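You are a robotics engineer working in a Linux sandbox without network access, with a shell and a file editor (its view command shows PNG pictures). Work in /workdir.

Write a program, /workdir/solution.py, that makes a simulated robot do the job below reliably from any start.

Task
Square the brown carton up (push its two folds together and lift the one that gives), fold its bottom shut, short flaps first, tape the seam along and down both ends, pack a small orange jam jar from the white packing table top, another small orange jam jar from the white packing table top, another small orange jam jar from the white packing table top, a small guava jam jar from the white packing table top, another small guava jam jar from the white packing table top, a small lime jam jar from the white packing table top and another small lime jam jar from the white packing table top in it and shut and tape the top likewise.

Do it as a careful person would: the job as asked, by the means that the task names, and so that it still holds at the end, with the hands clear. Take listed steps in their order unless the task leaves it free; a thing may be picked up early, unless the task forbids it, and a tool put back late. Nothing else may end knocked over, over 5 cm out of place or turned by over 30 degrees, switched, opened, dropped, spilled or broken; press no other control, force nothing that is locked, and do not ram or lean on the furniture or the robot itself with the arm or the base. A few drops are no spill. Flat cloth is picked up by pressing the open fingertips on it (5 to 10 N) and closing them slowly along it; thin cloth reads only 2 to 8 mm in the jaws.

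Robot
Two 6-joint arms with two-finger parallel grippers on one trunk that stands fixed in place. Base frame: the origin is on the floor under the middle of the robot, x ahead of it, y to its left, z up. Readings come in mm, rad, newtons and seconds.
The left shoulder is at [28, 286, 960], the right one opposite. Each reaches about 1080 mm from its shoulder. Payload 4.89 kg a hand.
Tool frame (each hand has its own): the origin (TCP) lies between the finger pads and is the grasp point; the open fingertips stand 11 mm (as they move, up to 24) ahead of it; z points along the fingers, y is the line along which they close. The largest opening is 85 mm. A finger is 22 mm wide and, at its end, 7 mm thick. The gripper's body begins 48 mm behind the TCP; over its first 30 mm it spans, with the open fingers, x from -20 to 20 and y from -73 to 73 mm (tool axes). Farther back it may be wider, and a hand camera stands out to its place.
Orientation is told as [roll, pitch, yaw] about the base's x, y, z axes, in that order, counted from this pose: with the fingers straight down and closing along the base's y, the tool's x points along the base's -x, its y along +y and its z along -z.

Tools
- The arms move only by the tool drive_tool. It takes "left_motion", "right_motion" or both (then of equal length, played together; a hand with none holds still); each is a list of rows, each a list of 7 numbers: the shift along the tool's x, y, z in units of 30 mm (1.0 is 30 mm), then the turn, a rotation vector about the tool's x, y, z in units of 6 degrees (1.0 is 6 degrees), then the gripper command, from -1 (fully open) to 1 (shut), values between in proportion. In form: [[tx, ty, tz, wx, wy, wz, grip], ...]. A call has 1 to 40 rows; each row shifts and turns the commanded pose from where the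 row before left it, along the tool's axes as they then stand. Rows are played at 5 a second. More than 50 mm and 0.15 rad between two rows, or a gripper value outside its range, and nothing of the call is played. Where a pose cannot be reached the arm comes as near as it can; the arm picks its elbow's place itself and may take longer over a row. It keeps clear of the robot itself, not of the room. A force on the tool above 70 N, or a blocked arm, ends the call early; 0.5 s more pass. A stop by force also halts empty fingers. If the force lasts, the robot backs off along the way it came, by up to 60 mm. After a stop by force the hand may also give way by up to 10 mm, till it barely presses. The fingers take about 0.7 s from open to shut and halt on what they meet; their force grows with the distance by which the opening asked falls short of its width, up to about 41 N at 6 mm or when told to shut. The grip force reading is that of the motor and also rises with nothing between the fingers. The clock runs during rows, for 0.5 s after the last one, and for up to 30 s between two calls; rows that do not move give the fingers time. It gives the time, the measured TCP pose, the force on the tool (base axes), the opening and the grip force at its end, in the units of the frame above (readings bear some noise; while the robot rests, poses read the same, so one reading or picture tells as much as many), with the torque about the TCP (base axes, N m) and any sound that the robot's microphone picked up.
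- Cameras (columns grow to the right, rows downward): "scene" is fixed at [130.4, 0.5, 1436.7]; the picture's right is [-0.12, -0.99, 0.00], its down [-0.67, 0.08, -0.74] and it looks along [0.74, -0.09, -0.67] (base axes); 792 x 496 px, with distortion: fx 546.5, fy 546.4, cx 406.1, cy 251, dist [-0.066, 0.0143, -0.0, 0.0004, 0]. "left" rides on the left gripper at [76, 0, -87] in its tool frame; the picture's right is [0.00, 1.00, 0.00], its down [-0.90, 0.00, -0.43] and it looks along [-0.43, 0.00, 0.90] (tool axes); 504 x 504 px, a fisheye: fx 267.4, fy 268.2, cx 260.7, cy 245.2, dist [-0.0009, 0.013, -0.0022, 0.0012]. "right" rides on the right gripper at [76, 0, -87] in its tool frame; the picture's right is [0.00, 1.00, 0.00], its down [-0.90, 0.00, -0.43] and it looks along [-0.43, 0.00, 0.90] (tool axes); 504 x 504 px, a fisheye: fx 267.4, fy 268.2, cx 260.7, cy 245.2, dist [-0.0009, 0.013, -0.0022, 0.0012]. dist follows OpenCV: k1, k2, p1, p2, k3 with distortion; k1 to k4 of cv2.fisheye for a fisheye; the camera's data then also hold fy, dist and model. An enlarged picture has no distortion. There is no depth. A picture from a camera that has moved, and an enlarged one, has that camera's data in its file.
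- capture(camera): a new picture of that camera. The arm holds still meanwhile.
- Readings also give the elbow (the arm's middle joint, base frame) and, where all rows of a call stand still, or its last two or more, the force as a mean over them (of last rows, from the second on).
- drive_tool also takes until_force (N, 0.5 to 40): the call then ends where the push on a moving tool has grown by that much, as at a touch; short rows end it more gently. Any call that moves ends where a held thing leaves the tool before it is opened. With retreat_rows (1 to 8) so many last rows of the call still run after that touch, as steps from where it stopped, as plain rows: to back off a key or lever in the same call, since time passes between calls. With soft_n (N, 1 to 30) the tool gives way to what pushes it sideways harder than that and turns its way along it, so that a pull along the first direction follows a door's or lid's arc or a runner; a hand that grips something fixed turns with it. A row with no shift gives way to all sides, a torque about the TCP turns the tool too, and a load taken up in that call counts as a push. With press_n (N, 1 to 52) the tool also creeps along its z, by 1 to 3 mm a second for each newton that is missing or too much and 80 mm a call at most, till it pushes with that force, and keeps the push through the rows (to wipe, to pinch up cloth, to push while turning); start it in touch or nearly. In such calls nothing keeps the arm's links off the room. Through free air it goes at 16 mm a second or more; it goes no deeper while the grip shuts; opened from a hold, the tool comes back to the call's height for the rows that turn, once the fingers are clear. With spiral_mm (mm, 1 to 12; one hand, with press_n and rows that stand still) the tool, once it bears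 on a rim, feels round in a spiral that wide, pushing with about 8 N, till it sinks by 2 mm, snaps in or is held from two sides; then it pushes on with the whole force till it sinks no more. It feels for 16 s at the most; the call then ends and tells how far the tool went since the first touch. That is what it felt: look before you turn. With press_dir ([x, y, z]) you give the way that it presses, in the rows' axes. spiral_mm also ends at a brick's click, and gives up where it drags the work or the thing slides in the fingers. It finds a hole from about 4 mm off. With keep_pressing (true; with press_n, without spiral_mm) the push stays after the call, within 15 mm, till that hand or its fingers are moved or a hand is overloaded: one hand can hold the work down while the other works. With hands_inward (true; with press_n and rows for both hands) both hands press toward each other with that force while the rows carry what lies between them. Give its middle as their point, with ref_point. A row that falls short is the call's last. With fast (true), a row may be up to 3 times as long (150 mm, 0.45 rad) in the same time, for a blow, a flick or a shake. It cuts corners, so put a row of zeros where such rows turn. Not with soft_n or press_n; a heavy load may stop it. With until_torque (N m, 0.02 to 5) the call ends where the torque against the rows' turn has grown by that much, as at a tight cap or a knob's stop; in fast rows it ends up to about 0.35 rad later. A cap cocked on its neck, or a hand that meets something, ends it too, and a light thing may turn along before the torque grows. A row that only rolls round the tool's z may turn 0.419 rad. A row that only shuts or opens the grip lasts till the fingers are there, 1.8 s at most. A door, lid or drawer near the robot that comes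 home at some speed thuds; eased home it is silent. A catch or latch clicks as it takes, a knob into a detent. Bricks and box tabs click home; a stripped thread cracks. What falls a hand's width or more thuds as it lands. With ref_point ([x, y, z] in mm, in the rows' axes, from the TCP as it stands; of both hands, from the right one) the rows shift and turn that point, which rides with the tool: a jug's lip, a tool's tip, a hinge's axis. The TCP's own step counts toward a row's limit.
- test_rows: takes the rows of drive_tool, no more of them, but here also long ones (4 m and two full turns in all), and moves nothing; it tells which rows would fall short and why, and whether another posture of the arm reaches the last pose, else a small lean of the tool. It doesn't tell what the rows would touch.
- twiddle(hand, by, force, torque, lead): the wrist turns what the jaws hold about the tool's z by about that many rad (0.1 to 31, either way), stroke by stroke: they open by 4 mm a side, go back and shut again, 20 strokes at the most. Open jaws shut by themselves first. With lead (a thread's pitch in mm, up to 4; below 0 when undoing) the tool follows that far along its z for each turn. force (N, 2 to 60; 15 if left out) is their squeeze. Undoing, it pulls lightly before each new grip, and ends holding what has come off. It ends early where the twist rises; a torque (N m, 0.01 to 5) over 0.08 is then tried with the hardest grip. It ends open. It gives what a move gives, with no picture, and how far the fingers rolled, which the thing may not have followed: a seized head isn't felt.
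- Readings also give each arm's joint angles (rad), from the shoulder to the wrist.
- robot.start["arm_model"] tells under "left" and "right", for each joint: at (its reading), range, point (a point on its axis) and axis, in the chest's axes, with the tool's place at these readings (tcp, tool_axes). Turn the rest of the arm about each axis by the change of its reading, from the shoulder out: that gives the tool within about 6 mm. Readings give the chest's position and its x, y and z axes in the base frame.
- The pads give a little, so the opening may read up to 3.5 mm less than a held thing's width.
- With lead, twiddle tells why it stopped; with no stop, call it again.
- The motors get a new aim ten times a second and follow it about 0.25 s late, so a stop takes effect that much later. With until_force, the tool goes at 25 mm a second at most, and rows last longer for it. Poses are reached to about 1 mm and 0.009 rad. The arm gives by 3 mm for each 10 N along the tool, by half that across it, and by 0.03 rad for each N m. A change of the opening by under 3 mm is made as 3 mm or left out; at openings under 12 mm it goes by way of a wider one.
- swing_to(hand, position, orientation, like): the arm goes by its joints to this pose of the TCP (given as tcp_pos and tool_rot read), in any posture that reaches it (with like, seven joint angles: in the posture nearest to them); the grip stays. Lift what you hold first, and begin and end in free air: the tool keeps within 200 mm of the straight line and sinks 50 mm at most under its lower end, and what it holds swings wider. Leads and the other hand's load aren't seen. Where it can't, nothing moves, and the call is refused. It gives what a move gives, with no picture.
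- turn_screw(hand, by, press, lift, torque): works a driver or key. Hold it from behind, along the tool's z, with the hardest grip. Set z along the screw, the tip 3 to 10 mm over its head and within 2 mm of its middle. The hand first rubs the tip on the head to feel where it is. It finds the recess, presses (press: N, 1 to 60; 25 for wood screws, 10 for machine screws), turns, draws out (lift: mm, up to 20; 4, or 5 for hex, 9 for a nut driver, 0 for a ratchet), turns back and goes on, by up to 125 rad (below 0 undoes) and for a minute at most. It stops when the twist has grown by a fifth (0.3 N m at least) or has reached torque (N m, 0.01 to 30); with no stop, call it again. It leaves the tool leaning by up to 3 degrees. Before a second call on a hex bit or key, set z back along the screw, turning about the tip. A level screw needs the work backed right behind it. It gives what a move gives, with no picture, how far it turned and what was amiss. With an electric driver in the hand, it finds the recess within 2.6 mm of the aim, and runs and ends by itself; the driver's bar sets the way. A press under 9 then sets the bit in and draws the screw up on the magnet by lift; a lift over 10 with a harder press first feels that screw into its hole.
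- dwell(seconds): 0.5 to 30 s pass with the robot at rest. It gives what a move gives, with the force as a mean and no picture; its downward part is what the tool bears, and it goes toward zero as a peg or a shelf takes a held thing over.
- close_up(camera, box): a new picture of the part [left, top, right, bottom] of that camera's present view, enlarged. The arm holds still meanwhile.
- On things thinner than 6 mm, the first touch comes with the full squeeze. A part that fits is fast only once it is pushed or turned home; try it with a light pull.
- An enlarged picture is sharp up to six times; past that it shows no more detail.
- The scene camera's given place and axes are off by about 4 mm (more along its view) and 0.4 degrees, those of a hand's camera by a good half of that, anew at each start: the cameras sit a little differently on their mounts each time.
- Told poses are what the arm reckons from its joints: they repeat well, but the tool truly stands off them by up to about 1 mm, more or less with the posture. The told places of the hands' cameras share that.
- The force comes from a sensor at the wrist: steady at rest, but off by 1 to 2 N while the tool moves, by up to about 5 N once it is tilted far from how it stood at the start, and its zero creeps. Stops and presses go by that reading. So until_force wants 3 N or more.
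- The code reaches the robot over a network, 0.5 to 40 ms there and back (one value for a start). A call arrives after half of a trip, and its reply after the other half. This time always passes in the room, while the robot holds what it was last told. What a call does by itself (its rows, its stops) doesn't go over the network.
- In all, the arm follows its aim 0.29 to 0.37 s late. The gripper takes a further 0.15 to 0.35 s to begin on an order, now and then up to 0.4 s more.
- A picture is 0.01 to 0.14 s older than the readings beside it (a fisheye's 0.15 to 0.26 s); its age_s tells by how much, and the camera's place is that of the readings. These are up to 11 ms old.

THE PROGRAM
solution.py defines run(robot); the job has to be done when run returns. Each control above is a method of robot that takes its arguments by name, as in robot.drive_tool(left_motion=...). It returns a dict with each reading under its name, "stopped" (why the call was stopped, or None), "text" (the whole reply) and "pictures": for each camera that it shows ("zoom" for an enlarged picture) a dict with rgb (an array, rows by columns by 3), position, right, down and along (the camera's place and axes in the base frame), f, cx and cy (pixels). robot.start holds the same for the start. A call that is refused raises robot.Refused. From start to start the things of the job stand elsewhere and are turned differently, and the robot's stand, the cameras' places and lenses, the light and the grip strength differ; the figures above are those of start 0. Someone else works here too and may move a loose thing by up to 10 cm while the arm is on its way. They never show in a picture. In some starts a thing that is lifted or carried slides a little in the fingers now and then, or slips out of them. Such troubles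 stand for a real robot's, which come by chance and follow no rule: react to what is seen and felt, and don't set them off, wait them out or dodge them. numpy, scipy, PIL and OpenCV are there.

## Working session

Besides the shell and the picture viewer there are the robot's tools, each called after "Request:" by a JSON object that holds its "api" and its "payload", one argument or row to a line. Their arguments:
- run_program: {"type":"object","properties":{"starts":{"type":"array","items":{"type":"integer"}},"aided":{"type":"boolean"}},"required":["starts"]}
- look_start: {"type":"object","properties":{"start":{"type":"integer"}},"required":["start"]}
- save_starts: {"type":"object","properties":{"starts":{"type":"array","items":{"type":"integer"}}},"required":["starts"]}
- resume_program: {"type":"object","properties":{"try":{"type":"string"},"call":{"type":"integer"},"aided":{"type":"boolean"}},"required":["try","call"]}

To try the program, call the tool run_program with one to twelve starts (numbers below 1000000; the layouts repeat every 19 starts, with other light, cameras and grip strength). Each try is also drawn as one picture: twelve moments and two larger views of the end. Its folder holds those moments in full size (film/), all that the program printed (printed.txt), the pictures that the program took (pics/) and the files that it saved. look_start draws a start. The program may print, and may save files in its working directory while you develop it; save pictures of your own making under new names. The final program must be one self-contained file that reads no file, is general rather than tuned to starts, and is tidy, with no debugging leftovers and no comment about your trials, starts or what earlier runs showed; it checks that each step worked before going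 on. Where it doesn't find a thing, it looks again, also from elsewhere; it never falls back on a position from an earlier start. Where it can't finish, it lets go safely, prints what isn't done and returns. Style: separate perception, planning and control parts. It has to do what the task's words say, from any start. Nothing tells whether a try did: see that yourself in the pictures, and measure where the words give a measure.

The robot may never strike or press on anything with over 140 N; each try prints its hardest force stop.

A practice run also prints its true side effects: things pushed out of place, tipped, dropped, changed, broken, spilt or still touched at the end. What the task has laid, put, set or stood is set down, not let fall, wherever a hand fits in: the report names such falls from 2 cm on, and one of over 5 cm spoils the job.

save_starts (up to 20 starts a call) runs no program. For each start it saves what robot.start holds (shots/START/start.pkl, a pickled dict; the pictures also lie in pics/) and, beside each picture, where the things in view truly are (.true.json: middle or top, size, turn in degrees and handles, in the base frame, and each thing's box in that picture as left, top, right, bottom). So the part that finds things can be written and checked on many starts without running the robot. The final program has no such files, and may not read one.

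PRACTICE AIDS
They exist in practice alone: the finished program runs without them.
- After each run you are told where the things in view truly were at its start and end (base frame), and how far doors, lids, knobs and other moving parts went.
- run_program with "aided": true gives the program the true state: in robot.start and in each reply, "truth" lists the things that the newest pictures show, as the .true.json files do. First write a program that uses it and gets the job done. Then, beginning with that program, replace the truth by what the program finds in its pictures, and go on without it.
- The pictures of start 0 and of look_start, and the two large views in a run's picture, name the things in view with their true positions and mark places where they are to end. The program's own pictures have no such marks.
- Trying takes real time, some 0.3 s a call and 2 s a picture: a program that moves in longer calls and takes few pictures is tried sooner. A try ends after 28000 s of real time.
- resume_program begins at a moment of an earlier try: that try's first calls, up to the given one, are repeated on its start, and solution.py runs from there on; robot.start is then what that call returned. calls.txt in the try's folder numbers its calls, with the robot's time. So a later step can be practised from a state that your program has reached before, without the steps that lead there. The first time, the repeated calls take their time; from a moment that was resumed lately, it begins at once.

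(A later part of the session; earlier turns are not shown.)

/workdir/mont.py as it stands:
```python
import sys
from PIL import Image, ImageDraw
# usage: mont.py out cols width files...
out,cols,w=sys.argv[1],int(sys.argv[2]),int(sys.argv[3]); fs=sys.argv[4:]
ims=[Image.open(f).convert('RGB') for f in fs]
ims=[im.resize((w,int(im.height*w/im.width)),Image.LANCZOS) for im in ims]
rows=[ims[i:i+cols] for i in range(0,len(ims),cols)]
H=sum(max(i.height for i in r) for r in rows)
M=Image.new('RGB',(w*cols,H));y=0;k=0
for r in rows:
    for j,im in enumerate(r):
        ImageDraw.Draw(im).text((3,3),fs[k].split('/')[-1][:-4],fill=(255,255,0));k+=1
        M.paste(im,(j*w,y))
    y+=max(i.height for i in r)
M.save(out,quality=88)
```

View /workdir/view/a.jpg

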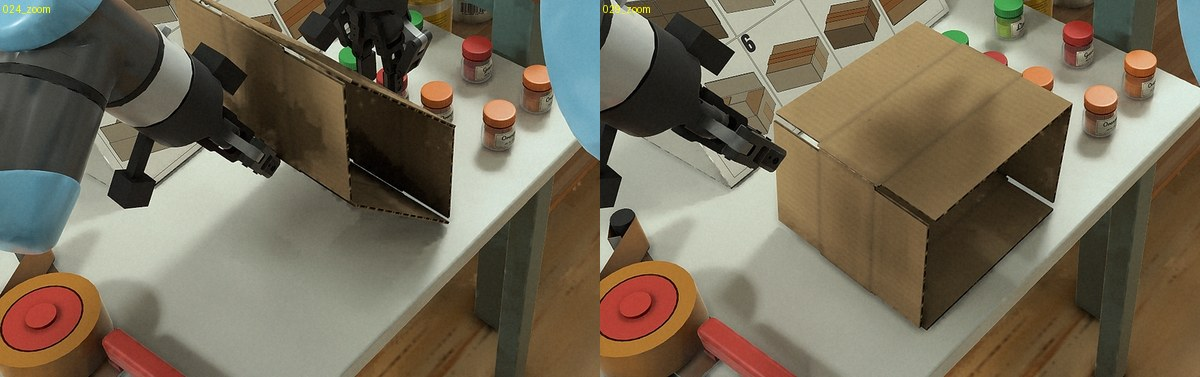

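```bash
cd /workdir && ls && cat dev/lib.py
```

```text
dev
lg
mont.py
pics
runs
shots
solution.py
start0
view
import numpy as np, json, pickle, os
from scipy.spatial.transform import Rotation as Rot
R0=np.diag([-1.,1.,-1.])
A=np.array
def rx(d): return Rot.from_euler('x',d,degrees=True).as_matrix()
def ry(d): return Rot.from_euler('y',d,degrees=True).as_matrix()
def rz(d): return Rot.from_euler('z',d,degrees=True).as_matrix()
def unit(v): v=A(v,float); return v/np.linalg.norm(v)
def T(p=(0,0,0),R=np.eye(3)):
    M=np.eye(4); M[:3,:3]=R; M[:3,3]=p; return M
def inv(M): return T(-M[:3,:3].T@M[:3,3],M[:3,:3].T)
def ap(M,p): return A(p,float)@M[:3,:3].T+M[:3,3]
def tool(p,z,y=None,x=None):
    z=unit(z)
    if y is not None: y=A(y,float); y=unit(y-z*(y@z)); x=np.cross(y,z)
    else: x=A(x,float); x=unit(x-z*(x@z)); y=np.cross(z,x)
    return T(p,np.c_[x,y,z])
def down(p,yaw): return T(p,rz(yaw)@R0)
def rv(R): return Rot.from_matrix(R).as_rotvec()
def mr(v): return Rot.from_rotvec(v).as_matrix()
def lerp(a,b,s): return T(a[:3,3]*(1-s)+b[:3,3]*s, a[:3,:3]@mr(s*rv(a[:3,:3].T@b[:3,:3])))
def grip_of(gap): return float(np.clip(1-2*gap/85.,-1,1))
H=('left','right')
np.set_printoptions(precision=1,suppress=True,linewidth=200)
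_log=[None]
def print(*a,**k):
    import builtins
    if os.path.exists('.link'):
        if _log[0] is None: _log[0]=open('log.txt','w')
        builtins.print(*a,file=_log[0],flush=True)
    else: builtins.print(*a,**k)
def short(t):
    t=t or ''
    t=t.replace("; the commanded pose now lies on the row's line, as far along as the tool got",'').replace('the force on the tool changed by as much as was asked','TOUCH').replace(' (1 is at the shoulder)','').replace('out of reach, approached as far as the arm can','OOR')
    return t[:170]
class Rig:
    def __init__(s,robot,grip=None):
        s.robot=robot; s.r=robot.start; s.n=0; s.F=np.eye(4); s.verbose=True
        s.g={h:(grip_of(s.r[h+'_finger_gap']) if s.r[h+'_finger_force']<3 else 1.) for h in H}
        if grip: s.g.update(grip)
        s.truth=s.r.get('truth'); s.cmd={h:s.base_pose(h) for h in H}; s.hist={}; s.mem={}
    def keep(s):
        s.hist[s.n]=({h:s.cmd[h].copy() for h in H},dict(s.g),s.F.copy(),dict(s.mem))
        pickle.dump(s.hist,open('state.pkl','wb'))
    def resume(s,run,n):
        import glob
        s.hist={k:v for k,v in pickle.load(open(glob.glob(f'/workdir/runs/{run:03d}_*')[0]+'/state.pkl','rb')).items() if k<=n}
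        s.cmd,s.g,s.F,s.mem=s.hist[max(s.hist)]; s.cmd=dict(s.cmd); s.g=dict(s.g); s.mem=dict(s.mem); s.n=n
    def aim(s,h): return inv(s.F)@s.cmd[h]
    def sync(s,h): s.cmd[h]=s.base_pose(h)
    def by(s,h,d): M=s.aim(h); M[:3,3]+=d; return M
    def call(s,name,**k):
        r=getattr(s.robot,name)(**k); s.n+=1
        if 'left_tcp_pos' in r: s.r=r
        if 'truth' in r: s.truth=r['truth']
        return r
    def base_pose(s,h): return T(s.r[h+'_tcp_pos'],Rot.from_euler('xyz',s.r[h+'_tool_rot']).as_matrix()@R0)
    def pose(s,h): return inv(s.F)@s.base_pose(h)
    def pos(s,h): return s.pose(h)[:3,3]
    def force(s,h): return s.F[:3,:3].T@A(s.r[h+'_contact_force'])
    def q(s,h): return A(s.r[h+'_joint angles'])
    def say(s,tag=''):
        print(f"[{s.n}] t={s.r['time']:.0f} {tag}",*[f"{h[0].upper()} p{s.pos(h)} f{s.force(h)} g{s.r[h+'_finger_gap']:.1f}/{s.r[h+'_finger_force']:.0f}" for h in H],*[short(l) for l in s.r['text'].split('\n') if not any(l.startswith(k) for k in ('time','chest','left_','right_','left joints','right joints'))],flush=True)
    def go(s,left=None,right=None,v=150,w=40,gl=None,gr=None,tag='',hold=0,**kw):
        """left/right: pose or list of poses (equal count) in frame F; v mm/s, w deg/s"""
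        P={}
        for h,x in (('left',left),('right',right)):
            if x is not None: P[h]=[s.aim(h)]+([x] if np.ndim(x)==2 else list(x))
        for h,g in (('left',gl),('right',gr)):
            if g is not None: s.g[h]=grip_of(g)
        n=max(len(p) for p in P.values())
        for h in P: P[h]+= [P[h][-1]]*(n-len(P[h]))
        seq={h:[P[h][0]] for h in P}
        for i in range(n-1):
            k=1
            for h in P:
                a,b=P[h][i:i+2]
                k=max(k,np.linalg.norm(a[:3,3]-b[:3,3])/min(v/5,48),np.linalg.norm(rv(a[:3,:3].T@b[:3,:3]))/min(np.radians(w)/5,.145))
            k=int(np.ceil(k-1e-6))
            for h in P: seq[h]+=[lerp(P[h][i],P[h][i+1],(j+1)/k) for j in range(k)]
        for h in P: seq[h]+=[seq[h][-1]]*hold
        N=len(seq[h])-1
        for i0 in range(0,N,40):
            a={}
            for h in P:
                rows=[]
                for i in range(i0,min(N,i0+40)):
                    D=inv(seq[h][i])@seq[h][i+1]
                    rows.append([*map(float,D[:3,3]/30),*map(float,np.degrees(rv(D[:3,:3]))/6),s.g[h]])
                a[h+'_motion']=rows
            r=s.call('drive_tool',**a,**kw)
            for h in P:
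                s.cmd[h]=s.F@seq[h][min(N,i0+40)]
                if r['stopped']:
                    m=s.pose(h); c=[lerp(seq[h][i],seq[h][i+1],f) for i in range(i0,min(N,i0+40)) for f in np.linspace(0,1,21)]
                    s.cmd[h]=s.F@min(c,key=lambda M:np.linalg.norm(M[:3,3]-m[:3,3])+60*np.linalg.norm(M[:3,:3]-m[:3,:3]))
                if 'press_n' in kw or 'soft_n' in kw: s.sync(h)
            s.keep()
            if r['stopped']: break
        if s.verbose: s.say(tag)
        return r
    def grip(s,left=None,right=None,rows=1,tag='grip'):
        a={}
        for h,g in (('left',left),('right',right)):
            if g is not None: s.g[h]=grip_of(g); a[h+'_motion']=[[0,0,0,0,0,0,s.g[h]]]*rows
        r=s.call('drive_tool',**a); s.keep()
        if s.verbose: s.say(tag)
        return r
    def swing(s,h,M,like=None):
        B=s.F@M; k={} if like is None else {'like':[float(x) for x in like]}
        r=s.call('swing_to',hand=h,position=B[:3,3].tolist(),orientation=Rot.from_matrix(B[:3,:3]@R0).as_euler('xyz').tolist(),**k)
        s.cmd[h]=B; s.keep()
        if s.verbose: s.say('swing')
        return r
    def shot(s,cam): return s.call('capture',camera=cam)['pictures'][cam]
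    def camera(s,cam):
        if cam=='scene': return s.scene
        B=s.base_pose(cam); d=dict(s.hand_cam[cam]); R=B[:3,:3]
        d.update(position=ap(B,[76,0,-87]),right=R@A([0,1,0]),down=R@A([-.9035,0,-.4286]),along=R@A([-.4286,0,.9035])); return d
    def zoom(s,cam,p,rad):
        c=s.camera(cam); pb=ap(s.F,p); uv=project(c,pb); d=np.linalg.norm(pb-c['position']); k=rad*c['f']/d
        W,Hh=(792,496) if cam=='scene' else (504,504)
        kx=k*W/Hh
        box=[int(max(0,uv[0]-kx)),int(max(0,uv[1]-k)),int(min(W,uv[0]+kx)),int(min(Hh,uv[1]+k))]
        try: return s.call('close_up',camera=cam,box=box)['pictures']['zoom']
        except s.robot.Refused as e: print('refused zoom',box,e)
    def setup(s,start):
        d=pickle.load(open(f'/workdir/shots/{start}/start.pkl','rb'))
        s.scene=d['pictures']['scene']; s.hand_cam=d['pictures']; s.model=d['arm_model']
        s.t0=[t for c in ('scene','left','right') for t in json.load(open(f'/workdir/shots/{start}/pics/000_{c}.true.json'))['things']]
    def show(s,*keys):
        for t in s.truth or []:
            if any(k in t['name'] for k in keys):
                o=t['name'].replace('brown carton','C')
                for k in ('centre','top','pivot'):
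                    if k in t: o+=f" {k[0]}{ap(inv(s.F),t[k])}"
                if 'axis' in t: o+=f" ax{np.round(100*s.F[:3,:3].T@A(t['axis']))}"
                if 'yaw' in t: o+=f" yaw{t['yaw']-np.degrees(np.arctan2(s.F[1,0],s.F[0,0])):.0f}"
                for k in ('size','tilt','now','foot_top_z'):
                    if k in t: o+=f" {k}={t[k]}"
                for k in t:
                    if k not in ('name','centre','top','pivot','axis','yaw','size','tilt','now','foot_top_z','handles','moves','shut_open','box'): o+=f" {k}={t[k]}"
                print('     ',o)
    def end(s): s.call('close_up',camera='left',box=[240,470,270,500])
    def body(s,name='brown carton'):
        for t in s.truth:
            if t['name']==name: return f"c{ap(inv(s.F),t['centre'])} yaw{t['yaw']-np.degrees(np.arctan2(s.F[1,0],s.F[0,0])):.0f} tilt{t['tilt']}"
    def angles(s):
        print('      ',s.body(),' '.join(f"{''.join(w[0] for w in t['name'].split()[2:])}={t['now']:.1f}" for t in sorted(s.truth or [],key=lambda t:t['name'].split()[-2:]+t['name'].split()) if 'now' in t))
def project(c,P):
    d=A(P,float)-A(c['position']); x,y,z=d@A(c['right']),d@A(c['down']),d@A(c['along'])
    m=c.get('model'); k=c.get('dist')
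    if m=='fisheye':
        r=np.hypot(x,y)+1e-9; t=np.arctan2(r,z); td=t*(1+k[0]*t**2+k[1]*t**4+k[2]*t**6+k[3]*t**8); a,b=x/r*td,y/r*td
    else:
        a,b=x/z,y/z
        if m:
            r2=a*a+b*b; g=1+k[0]*r2+k[1]*r2**2+k[4]*r2**3
            a,b=a*g+2*k[2]*a*b+k[3]*(r2+2*a*a),b*g+k[2]*(r2+2*b*b)+2*k[3]*a*b
    return np.stack([c['cx']+c['f']*a,c['cy']+c.get('fy',c['f'])*b],-1)
def ray(c,uv):
    uv=A(uv,float); a=(uv[...,0]-c['cx'])/c['f']; b=(uv[...,1]-c['cy'])/c.get('fy',c['f']); m=c.get('model'); k=c.get('dist')
    if m=='fisheye':
        td=np.hypot(a,b)+1e-9; t=td.copy()
        for _ in range(8): t=td/(1+k[0]*t**2+k[1]*t**4+k[2]*t**6+k[3]*t**8)
        x,y,z=a/td*np.sin(t),b/td*np.sin(t),np.cos(t)
    else:
        x,y=a,b
        if m:
            for _ in range(8):
                r2=x*x+y*y; g=1+k[0]*r2+k[1]*r2**2+k[4]*r2**3
                x,y=(a-2*k[2]*x*y-k[3]*(r2+2*x*x))/g,(b-k[2]*(r2+2*y*y)-2*k[3]*x*y)/g
        z=np.ones_like(x)
    d=x[...,None]*A(c['right'])+y[...,None]*A(c['down'])+z[...,None]*A(c['along'])
    return d/np.linalg.norm(d,axis=-1,keepdims=True)
def on_z(c,uv,z):
    d=ray(c,uv); p=A(c['position']); return p+d*((z-p[2])/d[...,2])[...,None]
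def load(f):
    from PIL import Image
    c=json.load(open(f[:-4]+'.json')); c['rgb']=A(Image.open(f).convert('RGB')); return c
def look_from(cam_pos,target,up_hint):
    """tool pose whose camera stands at cam_pos and looks at target; up_hint = picture's up"""
    al=unit(A(target,float)-A(cam_pos,float)); dn=-A(up_hint,float); dn=unit(dn-al*(dn@al)); rt=np.cross(dn,al)
    C=np.c_[[0,1,0],[-.9035,0,-.4286],[-.4286,0,.9035]]
    R=np.c_[rt,dn,al]@C.T; R=Rot.from_matrix(R).as_matrix()
    return T(A(cam_pos,float)-R@A([76,0,-87]),R)
ROLLER=A([141.5,-50.5,29])
def gunpose(c,heading,theta):
    """gun frame with roller centre at c, travelling along heading (deg), nose theta deg ahead of straight down"""
    R=rz(heading)@ry(-theta)@np.c_[[0,0,-1],[-1,0,0],[0,1,0]]
    return T(A(c,float)-R@ROLLER,R)
```

```bash
cd /workdir && cat dev/steps.py && cat solution.py && cat dev/kin.py && cat dev/layouts.py && cat lg && ls runs && nproc && free -g
```

```text
from lib import *
from layouts import *
from kin import *
def tipoff(gap): return float(np.interp(gap,[0,30,45,60,85],[24,23.7,22.3,19,11]))
def drag(g,C,goal):
    """C, goal: flat carton frames in table frame"""
    P=lambda F,z:(F@down([-50,0,z+9+19],0),F@down([170,0,z+12+19],0))
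    l,r=P(C,120); g.go(left=l,right=r,gl=60,gr=60,v=200)
    l,r=P(C,8); g.go(left=l,right=r)
    l,r=P(C,-3); g.go(left=l,right=r,v=25,hold=1,tag='press')
    l,r=P(goal,-3); g.go(left=l,right=r,v=60,w=15,tag='dragged')
    l,r=P(goal,60); g.go(left=l,right=r)
def fold_hands(C,th,sig,bx,pre=0):
    """fingertip edges on the end walls; th corner angle, sig slope of the front wall, bx x of lower right hinge"""
    a=np.radians(th-sig); s=np.radians(sig); w=A([np.cos(a),0,np.sin(a)]); n=A([-np.sin(a),0,np.cos(a)])
    B=A([bx,0,3.5+np.interp(sig,[0,10],[0,3])]); L=B+210*A([-np.cos(s),0,np.sin(s)]); Rf=B+140*w
    t=np.interp(th,[35,95],[0,30])
    cl=L+3.5*n+np.interp(th,[35,95],[0,10])*w; cl[2]=max(cl[2]-np.interp(th,[35,60],[5.5,0]),1.5+22*np.sin(np.radians(t)))
    cr=Rf-3.5*n; cr[2]=max(1.5,cr[2]-np.interp(th,[2,15,60],[6,6,16])); cr[0]-=pre
    if th-sig>90: cr[0]+=16*np.tan(a-np.pi/2)
    return C@T(cl,ry(-t))@T([-11,0,23.7],R0), C@T(cr)@T([11,0,23.7],R0@rz(g_right_yaw))
g_right_yaw=0
def square(g,C,over=137,shift=90):
    l,r=fold_hands(C,2,0,105); sl,sr=C@T([-7,0,0])@inv(C)@l,C@T([7,0,0])@inv(C)@r
    up=T([0,0,70]); g.go(left=up@sl,right=up@sr,gl=30,gr=30); g.go(left=sl,right=sr,v=80)
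    g.go(left=l,v=20); g.go(right=C@T([-15,0,0])@inv(C)@r,until_force=6,v=10,tag='touch')
    d=(inv(C)@r)[0,3]-(inv(C)@g.aim('right'))[0,3]; print('slack',d)
    g.go(right=fold_hands(C,2,0,105,d+25)[1],v=25,tag='pushed'); g.zoom('scene',ap(C,[70,0,40]),200); g.angles()
    def path(pts):
        P=[fold_hands(C,th,sg,105+np.interp(th,[25,80],[0,shift]),np.interp(th,[2,8,16,30,50],[d+25,d+22,d+8,d,0])) for th,sg in pts]
        g.go(left=[p[0] for p in P],right=[p[1] for p in P],v=60,hold=2,tag=str(pts[-1])); g.angles()
    path([(t,0) for t in (5,8,12,16)]); path([(t,0) for t in (20,25,30,35,40)]); path([(t,0) for t in range(45,70,5)]); path([(t,0) for t in range(70,96,5)])
    path([(95+s,s) for s in np.linspace(0,over-95,4)[1:]/2]); path([(95+s,s) for s in np.linspace((over-95)/2,over-95,4)[1:]]); g.zoom('scene',ap(C,[70,0,80]),200)
    path([(95+s,s) for s in np.linspace(over-95,0,8)[1:]])
    g.go(left=g.by('left',C[:3,:3]@[-20,0,10]),right=g.by('right',C[:3,:3]@[40,0,0]),v=40); g.angles()
import sys,time; sys.path.insert(0,'/workdir/dev')
from steps import *
def run(robot):
    g=Rig(robot); g.setup(12); g.F=tframe(12); C=inv(g.F)@cframe(12)
    goal=T([280,150,0])
    drag(g,C,goal); g.zoom('scene',[350,150,0],200); g.angles()
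    square(g,goal)
    g.go(left=g.by('left',[-20,0,200]),right=g.by('right',[0,0,100])); g.zoom('scene',[350,150,60],200); g.angles()
    g.end()
from lib import *
SIDE={'left':1,'right':-1}
LIM=A([[-2.967,2.967],[-1.658,1.954],[.035,2.862],[-1.152,4.764],[-2.967,2.967],[-3.054,3.054]])
Z=A([0,0,1.])
def chain(h,q):
    s=SIDE[h]; ph=-s*q[0]; d=A([np.cos(ph),np.sin(ph),0]); a=A([-np.sin(ph),np.cos(ph),0]); inn=-s*a
    u=lambda t:np.sin(t)*d+np.cos(t)*Z
    B=A([60,420.*s,960]); E=B+425*u(q[1]); W1=E+392*u(q[1]+q[2]); ps=q[1]+q[2]-q[3]+np.pi/2
    e=u(ps); t=np.sin(q[4])*u(ps+np.pi/2)+np.cos(q[4])*inn; W=W1+134*inn+100*e
    x=mr(-s*t*q[5])@(-e)
    return dict(B=B,E=E,W1=W1,W=W,e=e,t=t,inn=inn,M=T(W+242*t,np.c_[x,np.cross(t,x),t]))
def ik(h,M,flip=1):
    s=SIDE[h]; t=M[:3,2]; W=M[:3,3]-242*t-A([60,420.*s,960]); r=np.hypot(W[0],W[1])
    if r<=134: return None
    ph=np.arctan2(W[1],W[0])+s*np.arcsin(134/r); d=A([np.cos(ph),np.sin(ph),0]); a=A([-np.sin(ph),np.cos(ph),0])
    q5=flip*np.arccos(np.clip(-s*(t@a),-1,1)); ps=np.arctan2(flip*(t@d),flip*t[2])-np.pi/2
    e=np.sin(ps)*d+np.cos(ps)*Z; P=W-100*e; x,z=P@d,P[2]; c=(x*x+z*z-425**2-392**2)/(2*425*392)
    if abs(c)>1: return None
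    q3=np.arccos(c); q1=np.arctan2(x,z)-np.arctan2(392*np.sin(q3),425+392*c); q4=(q1+q3+np.pi/2-ps+1.3)%(2*np.pi)-1.3
    q6=np.arctan2(-s*t@np.cross(-e,M[:3,0]),-e@M[:3,0])
    return A([-s*ph,q1,q3,q4,q5,q6])
def q7(q): return [q[0],q[1],0,*q[2:]]
def q6(q): return A([q[0],q[1],*q[3:]])
if __name__=='__main__':
    np.set_printoptions(precision=3)
    for s in (0,8,16):
        d=pickle.load(open(f'/workdir/shots/{s}/start.pkl','rb'))
        for h in H:
            m=d['arm_model'][h]; q=q6(m['at']); c=chain(h,q); M=T(A(m['tcp'])+[0,0,960],A(m['tool_axes']).T)
            print(c['M'][:3,3]-M[:3,3],np.abs(c['M']-M)[:3,:3].max().round(4),ik(h,M)-q)
def capsules(h,q):
    c=chain(h,q); i=c['inn']; B,E,W1,W,e,t,M=[c[k] for k in('B','E','W1','W','e','t','M')]
    W2=W1+134*i
    return {'base':(B-130*Z,B,62),'shoulder':(B,B+150*i,60),'upper':(B+138*i,E+138*i,52),'elbow':(E+150*i,E,58),'fore':(E+7*i,W1+7*i,42),
      'w1':(W1-10*i,W2,41),'w2':(W2-20*e,W,41),'w3':(W-20*t,W+140*t,40),
      'knuckle':(ap(M,[0,-30,-55]),ap(M,[0,30,-55]),24),'finger':(ap(M,[0,0,-30]),ap(M,[0,0,10]),15),
      'cam':(ap(M,[40,0,-110]),ap(M,[83,0,-96]),19),'box':(ap(M,[-38,0,-88]),ap(M,[-38,0,-105]),19)}
def segdist(a,b,c,d):
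    u,v,w=b-a,d-c,a-c; A_,B_,C_,D_,E_=u@u,u@v,v@v,u@w,v@w; den=A_*C_-B_*B_
    s=np.clip((B_*E_-C_*D_)/den,0,1) if den>1e-6 else 0.
    t=np.clip((B_*s+E_)/C_,0,1); s=np.clip((B_*t-D_)/A_,0,1)
    return np.linalg.norm(w+s*u-t*v)
def gap(p,q): return segdist(p[0],p[1],q[0],q[1])-p[2]-q[2]
def boxgap(cap,F,lo,hi):
    P=ap(inv(F),np.linspace(cap[0],cap[1],9)); return np.linalg.norm(np.maximum(0,np.maximum(A(lo)-P,P-A(hi))),axis=1).min()-cap[2]
FAR=('w1','w2','w3','knuckle','finger','cam','box')
def selfgap(h,q):
    C=capsules(h,q); o=[]
    for a in FAR:
        for b in ('base','shoulder','upper'): o.append((gap(C[a],C[b]),a+'-'+b))
        o.append((boxgap(C[a],np.eye(4),[-120,-555,700],[160,555,798]),a+'-beam'))
    for a in ('knuckle','finger','cam','box'): o.append((gap(C[a],C['fore']),a+'-fore'))
    o.append((gap(C['fore'],C['base']),'fore-base'))
    return min(o)
def limgap(q): return np.minimum(q-LIM[:,0],LIM[:,1]-q).min()
def pairgap(ql,qr):
    L,R=capsules('left',ql),capsules('right',qr)
    return min((gap(L[a],R[b]),a+'/'+b) for a in L for b in R)
import sys; sys.path.insert(0,'/workdir/dev')
from lib import *
def things(s):
    D={}
    for c in ['scene','left','right']:
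        for t in json.load(open(f'/workdir/shots/{s}/pics/000_{c}.true.json'))['things']:
            D[(t['name'],tuple(t.get('centre',t.get('top'))))]=t
    return list(D.values())
def cframe(s):
    t=[t for t in things(s) if t['name']=='brown carton inside'][0]
    F=T([t['top'][0],t['top'][1],740],rz(t['yaw'])); return F@T([0,37,0])
if __name__=='__main__':
  for s in range(19):
    F=cframe(s); I=inv(F)
    J=sorted([ap(I,t['centre'])[:2].round().astype(int).tolist() for t in things(s) if 'jar' in t['name']])
    G=[(ap(I,t['centre'])[:2].round().tolist(),round(t['yaw']-np.degrees(np.arctan2(F[1,0],F[0,0])))) for t in things(s) if 'gun' in t['name']]
    print(s,J[:4],G)
def tframe(s):
    F,fy,xl,xr,ql,qr=pickle.load(open('/workdir/dev/tf.pkl','rb'))[s]
    x=xl if (ql>.55 and s not in(6,)) or s in (11,16,18) else xr-760
    return F@T([x,fy,0])
def gframe(s):
    t=[t for t in things(s) if 'gun' in t['name']]
    return T([*t[0]['centre'][:2],740],rz(t[0]['yaw'])) if t else tframe(s)@T([98,200,0],rz(95))
#!/bin/bash
d=$(ls -d /workdir/runs/* | tail -${2:-1} | head -1); echo $d; cut -c1-${W:-230} $d/log.txt | tail -${1:-60}
002_start4
003_start4
004_start0
005_start15
006_start15
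007_start15
008_start12
009_start12
010_start12
2
               total        used        free      shared  buff/cache   available
Mem:               3           0           3           0           0           3
Swap:              0           0           0
```

```bash
cd /workdir && ./lg 70 && ls runs/010_start12 runs/010_start12/pics runs/010_start12/film && cat runs/010_start12/calls.txt
```

```text
/workdir/runs/010_start12
[1] t=2  L p[264.8  96.9 147.9] f[-0.2  0.4  0. ] g60.5/0 R p[481.2 136.  151.2] f[-0.4 -0.3 -0.1] g60.5/0
[2] t=4  L p[265.   97.1  36.1] f[ 0.5 -0.5  0.5] g60.5/0 R p[481.1 135.7  39.2] f[-0.6 -0.2 -0.3] g60.5/0
[3] t=5 press L p[264.9  97.4  28.1] f[-2.1 -0.6  7.5] g60.8/0 R p[481.3 136.1  31.3] f[-1.2 -1.8  5.6] g60.8/1
[4] t=7 dragged L p[230.8 149.4  27.9] f[ 2.  -3.3  6.5] g60.8/2 R p[451.2 149.7  31.3] f[ 0.6 -1.   5.7] g60.8/1
[5] t=8  L p[230.1 149.8  87.8] f[ 0.1 -0.3 -0.5] g60.5/0 R p[450.1 150.2  91.1] f[-0.4 -0.1 -1. ] g60.5/0
       c[282.9 145.2   2. ] yaw0 tilt0 bw=178.0 bbf=0.0 lbf=0.0 lw=2.0 btf=0.0 ftf=0.0 ltf=0.0
[7] t=10  L p[156.4 150.2  95.5] f[ 0.2 -0.2 -0.5] g30.4/0 R p[543.6 150.2  95. ] f[-0.2 -0.1 -0.5] g30.4/0
[8] t=12  L p[156.8 150.2  25.4] f[ 0.4 -0.1  0.4] g30.4/0 R p[543.  150.   25.2] f[0.1 0.5 0.2] g30.4/0
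[9] t=13  L p[163.4 150.1  25.2] f[-0.2  0.4  0.2] g30.4/0 R p[543.1 150.   25.3] f[-0.4  0.3 -0.2] g30.4/0
[10] t=15 touch L p[161.8 150.4  25.4] f[-1.1  0.2 -0.3] g30.4/0 R p[533.2 149.8  26. ] f[ 0.6  0.3 -0.6] g30.4/0 stopped in row 8 (right hand): TOUCH
slack 2.800000000000068
[11] t=16 pushed L p[152.2 149.8  25.3] f[-32.    0.3   7.7] g30.4/0 R p[521.8 149.6  28.3] f[35.7 -0.4  0. ] g30.4/0
       c[267.4 145.2   2. ] yaw0 tilt0 bw=177.1 lbf=0.0 rbf=-0.0 lw=2.9 btf=0.0 ltf=0.0
[13] t=18 (16, 0) L p[157.8 150.   25.3] f[-12.6  -1.    2.5] g30.4/0 R p[525.  150.1  56.9] f[10.7 -0.1 -0.3] g30.4/0
       c[273.8 145.9   2. ] yaw0 tilt0 bw=165.2 lbf=0.0 rbf=-0.0 lw=14.8 btf=0.0 ltf=0.0
[14] t=20 (40, 0) L p[182.5 150.3  25.4] f[-5.8 -0.  -1.3] g30.4/0 R p[530.9 150.  104.3] f[5.4 0.  1. ] g30.4/0
       c[300.6 145.9   2. ] yaw0 tilt0 bw=143.6 lbf=0.0 rbf=-0.0 lw=36.4 btf=0.0 ltf=0.0
[15] t=22 (65, 0) L p[219.8 149.8  29.2] f[-3.5  0.1 -1.9] g30.4/0 R p[524.6 150.  137.9] f[2.3 0.1 1.6] g30.4/0
       c[342.3 145.2   6. ] yaw0 tilt2 bw=114.8 bbf=0.0 lbf=0.0 rbf=-0.0 lw=65.2 btf=0.0 ltf=0.0
[16] t=25 (95, 0) L p[237.4 149.7  27.9] f[-1.2  0.5 -2.6] g30.4/0 R p[479.6 149.7 151.5] f[1.7 0.7 0.2] g30.4/0
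       c[363.6 145.2   8. ] yaw0 tilt4 bw=85.0 bbf=0.0 lbf=0.0 rbf=-0.0 lw=95.0 btf=0.0 ltf=0.0
[17] t=28 (np.float64(116.0), np.float64(21.0)) L p[251.  149.6 106.7] f[-1.6  0.2 -3.1] g30.4/0 R p[479.2 149.9 154.6] f[ 0.8 -0.1 -0.2] g30.4/0
       c[367.8 145.2  49. ] yaw0 tilt25 bw=65.6 bbf=0.0 lbf=0.0 rbf=-0.0 lw=114.4 btf=0.0 ltf=0.0
[18] t=31 (np.float64(137.0), np.float64(42.0)) L p[291.9 149.7 171.8] f[-1.5  0.4 -2.5] g30.4/1 R p[479.4 149.9 154.5] f[ 1.3 -0.1 -0.9] g30.4/0
       c[386.2 145.2  82. ] yaw0 tilt47 bw=45.6 bbf=0.0 lbf=0.0 rbf=-0.0 lw=134.4 btf=0.0 ltf=0.0
[20] t=34 (np.float64(95.0), np.float64(0.0)) L p[237.5 149.8  28.5] f[-0.2  0.5 -2.1] g30.4/0 R p[479.1 149.7 151.4] f[-0.4 -0.1 -0.3] g30.4/0
       c[363.6 145.2   8. ] yaw0 tilt4 bw=84.4 lbf=0.0 rbf=-0.0 lw=95.6 rw=95.6 ltf=0.0 rtf=-0.0
[21] t=36  L p[218.  150.2  37.8] f[ 0.8  0.4 -1.8] g30.4/0 R p[519.1 149.8 150.6] f[ 0.4 -0.2 -0.5] g30.4/0
       c[362.1 145.2   2. ] yaw0 tilt0 bw=101.6 lbf=0.0 rbf=-0.0 lw=78.4 rw=78.4 ltf=0.0 rtf=-0.0
[22] t=38  L p[198.2 149.2 238.5] f[-0.1  0.6 -2.1] g30.4/0 R p[519.2 149.8 251.1] f[ 0.1 -0.1 -0.5] g30.4/0
       c[362.1 145.2   2. ] yaw0 tilt0 bw=101.7 bbf=0.0 lbf=0.0 lw=78.3 rw=78.3 btf=0.0 ltf=0.0
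runs/010_start12:
calls.txt
film
film.png
log.txt
pics
printed.txt
solution.py
state.pkl

runs/010_start12/film:
00_0s.png
01_5s.png
02_5s.png
03_12s.png
04_18s.png
05_18s.png
06_25s.png
07_25s.png
08_31s.png
09_36s.png
10_36s.png
11_38s.png

runs/010_start12/pics:
000_left.json
000_left.png
000_right.json
000_right.png
000_scene.json
000_scene.png
007_zoom.json
007_zoom.png
014_zoom.json
014_zoom.png
024_zoom.json
024_zoom.png
029_zoom.json
029_zoom.png
030_zoom.json
030_zoom.png
1 2.5 s drive_tool
2 4.0 s drive_tool
3 5.4 s drive_tool
4 7.2 s drive_tool
5 8.4 s drive_tool
6 8.5 s close_up
7 9.9 s drive_tool
8 11.5 s drive_tool
9 12.6 s drive_tool
10 14.7 s drive_tool
11 16.4 s drive_tool
12 16.4 s close_up
13 18.2 s drive_tool
14 20.3 s drive_tool
15 22.3 s drive_tool
16 24.9 s drive_tool
17 27.8 s drive_tool
18 30.6 s drive_tool
19 30.6 s close_up
20 34.5 s drive_tool
21 36.1 s drive_tool
22 38.2 s drive_tool
23 38.2 s close_up
24 38.2 s close_up
```

View /workdir/start0/pics/000_scene.png

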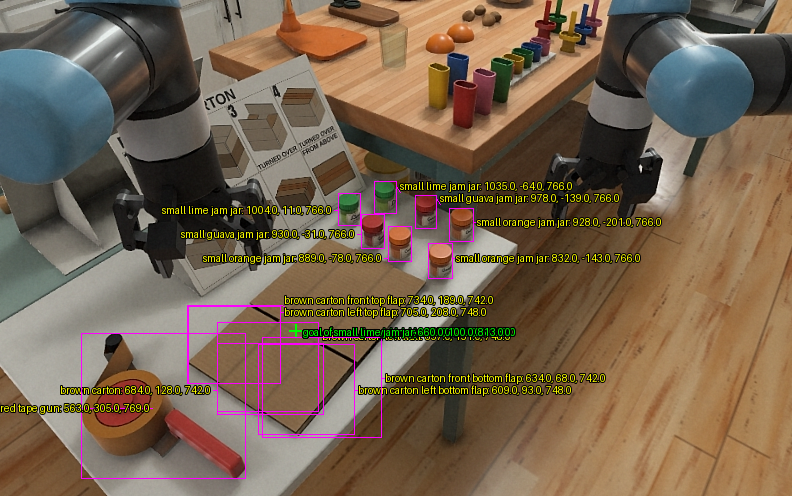

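```bash
cd /workdir && ls view pics | head -80; python3 mont.py view/m.png 2 700 runs/010_start12/pics/024_zoom.png runs/010_start12/pics/029_zoom.png
```

```text
pics:

view:
a.jpg
b.png
m0.jpg
m1.jpg
m2.jpg
```

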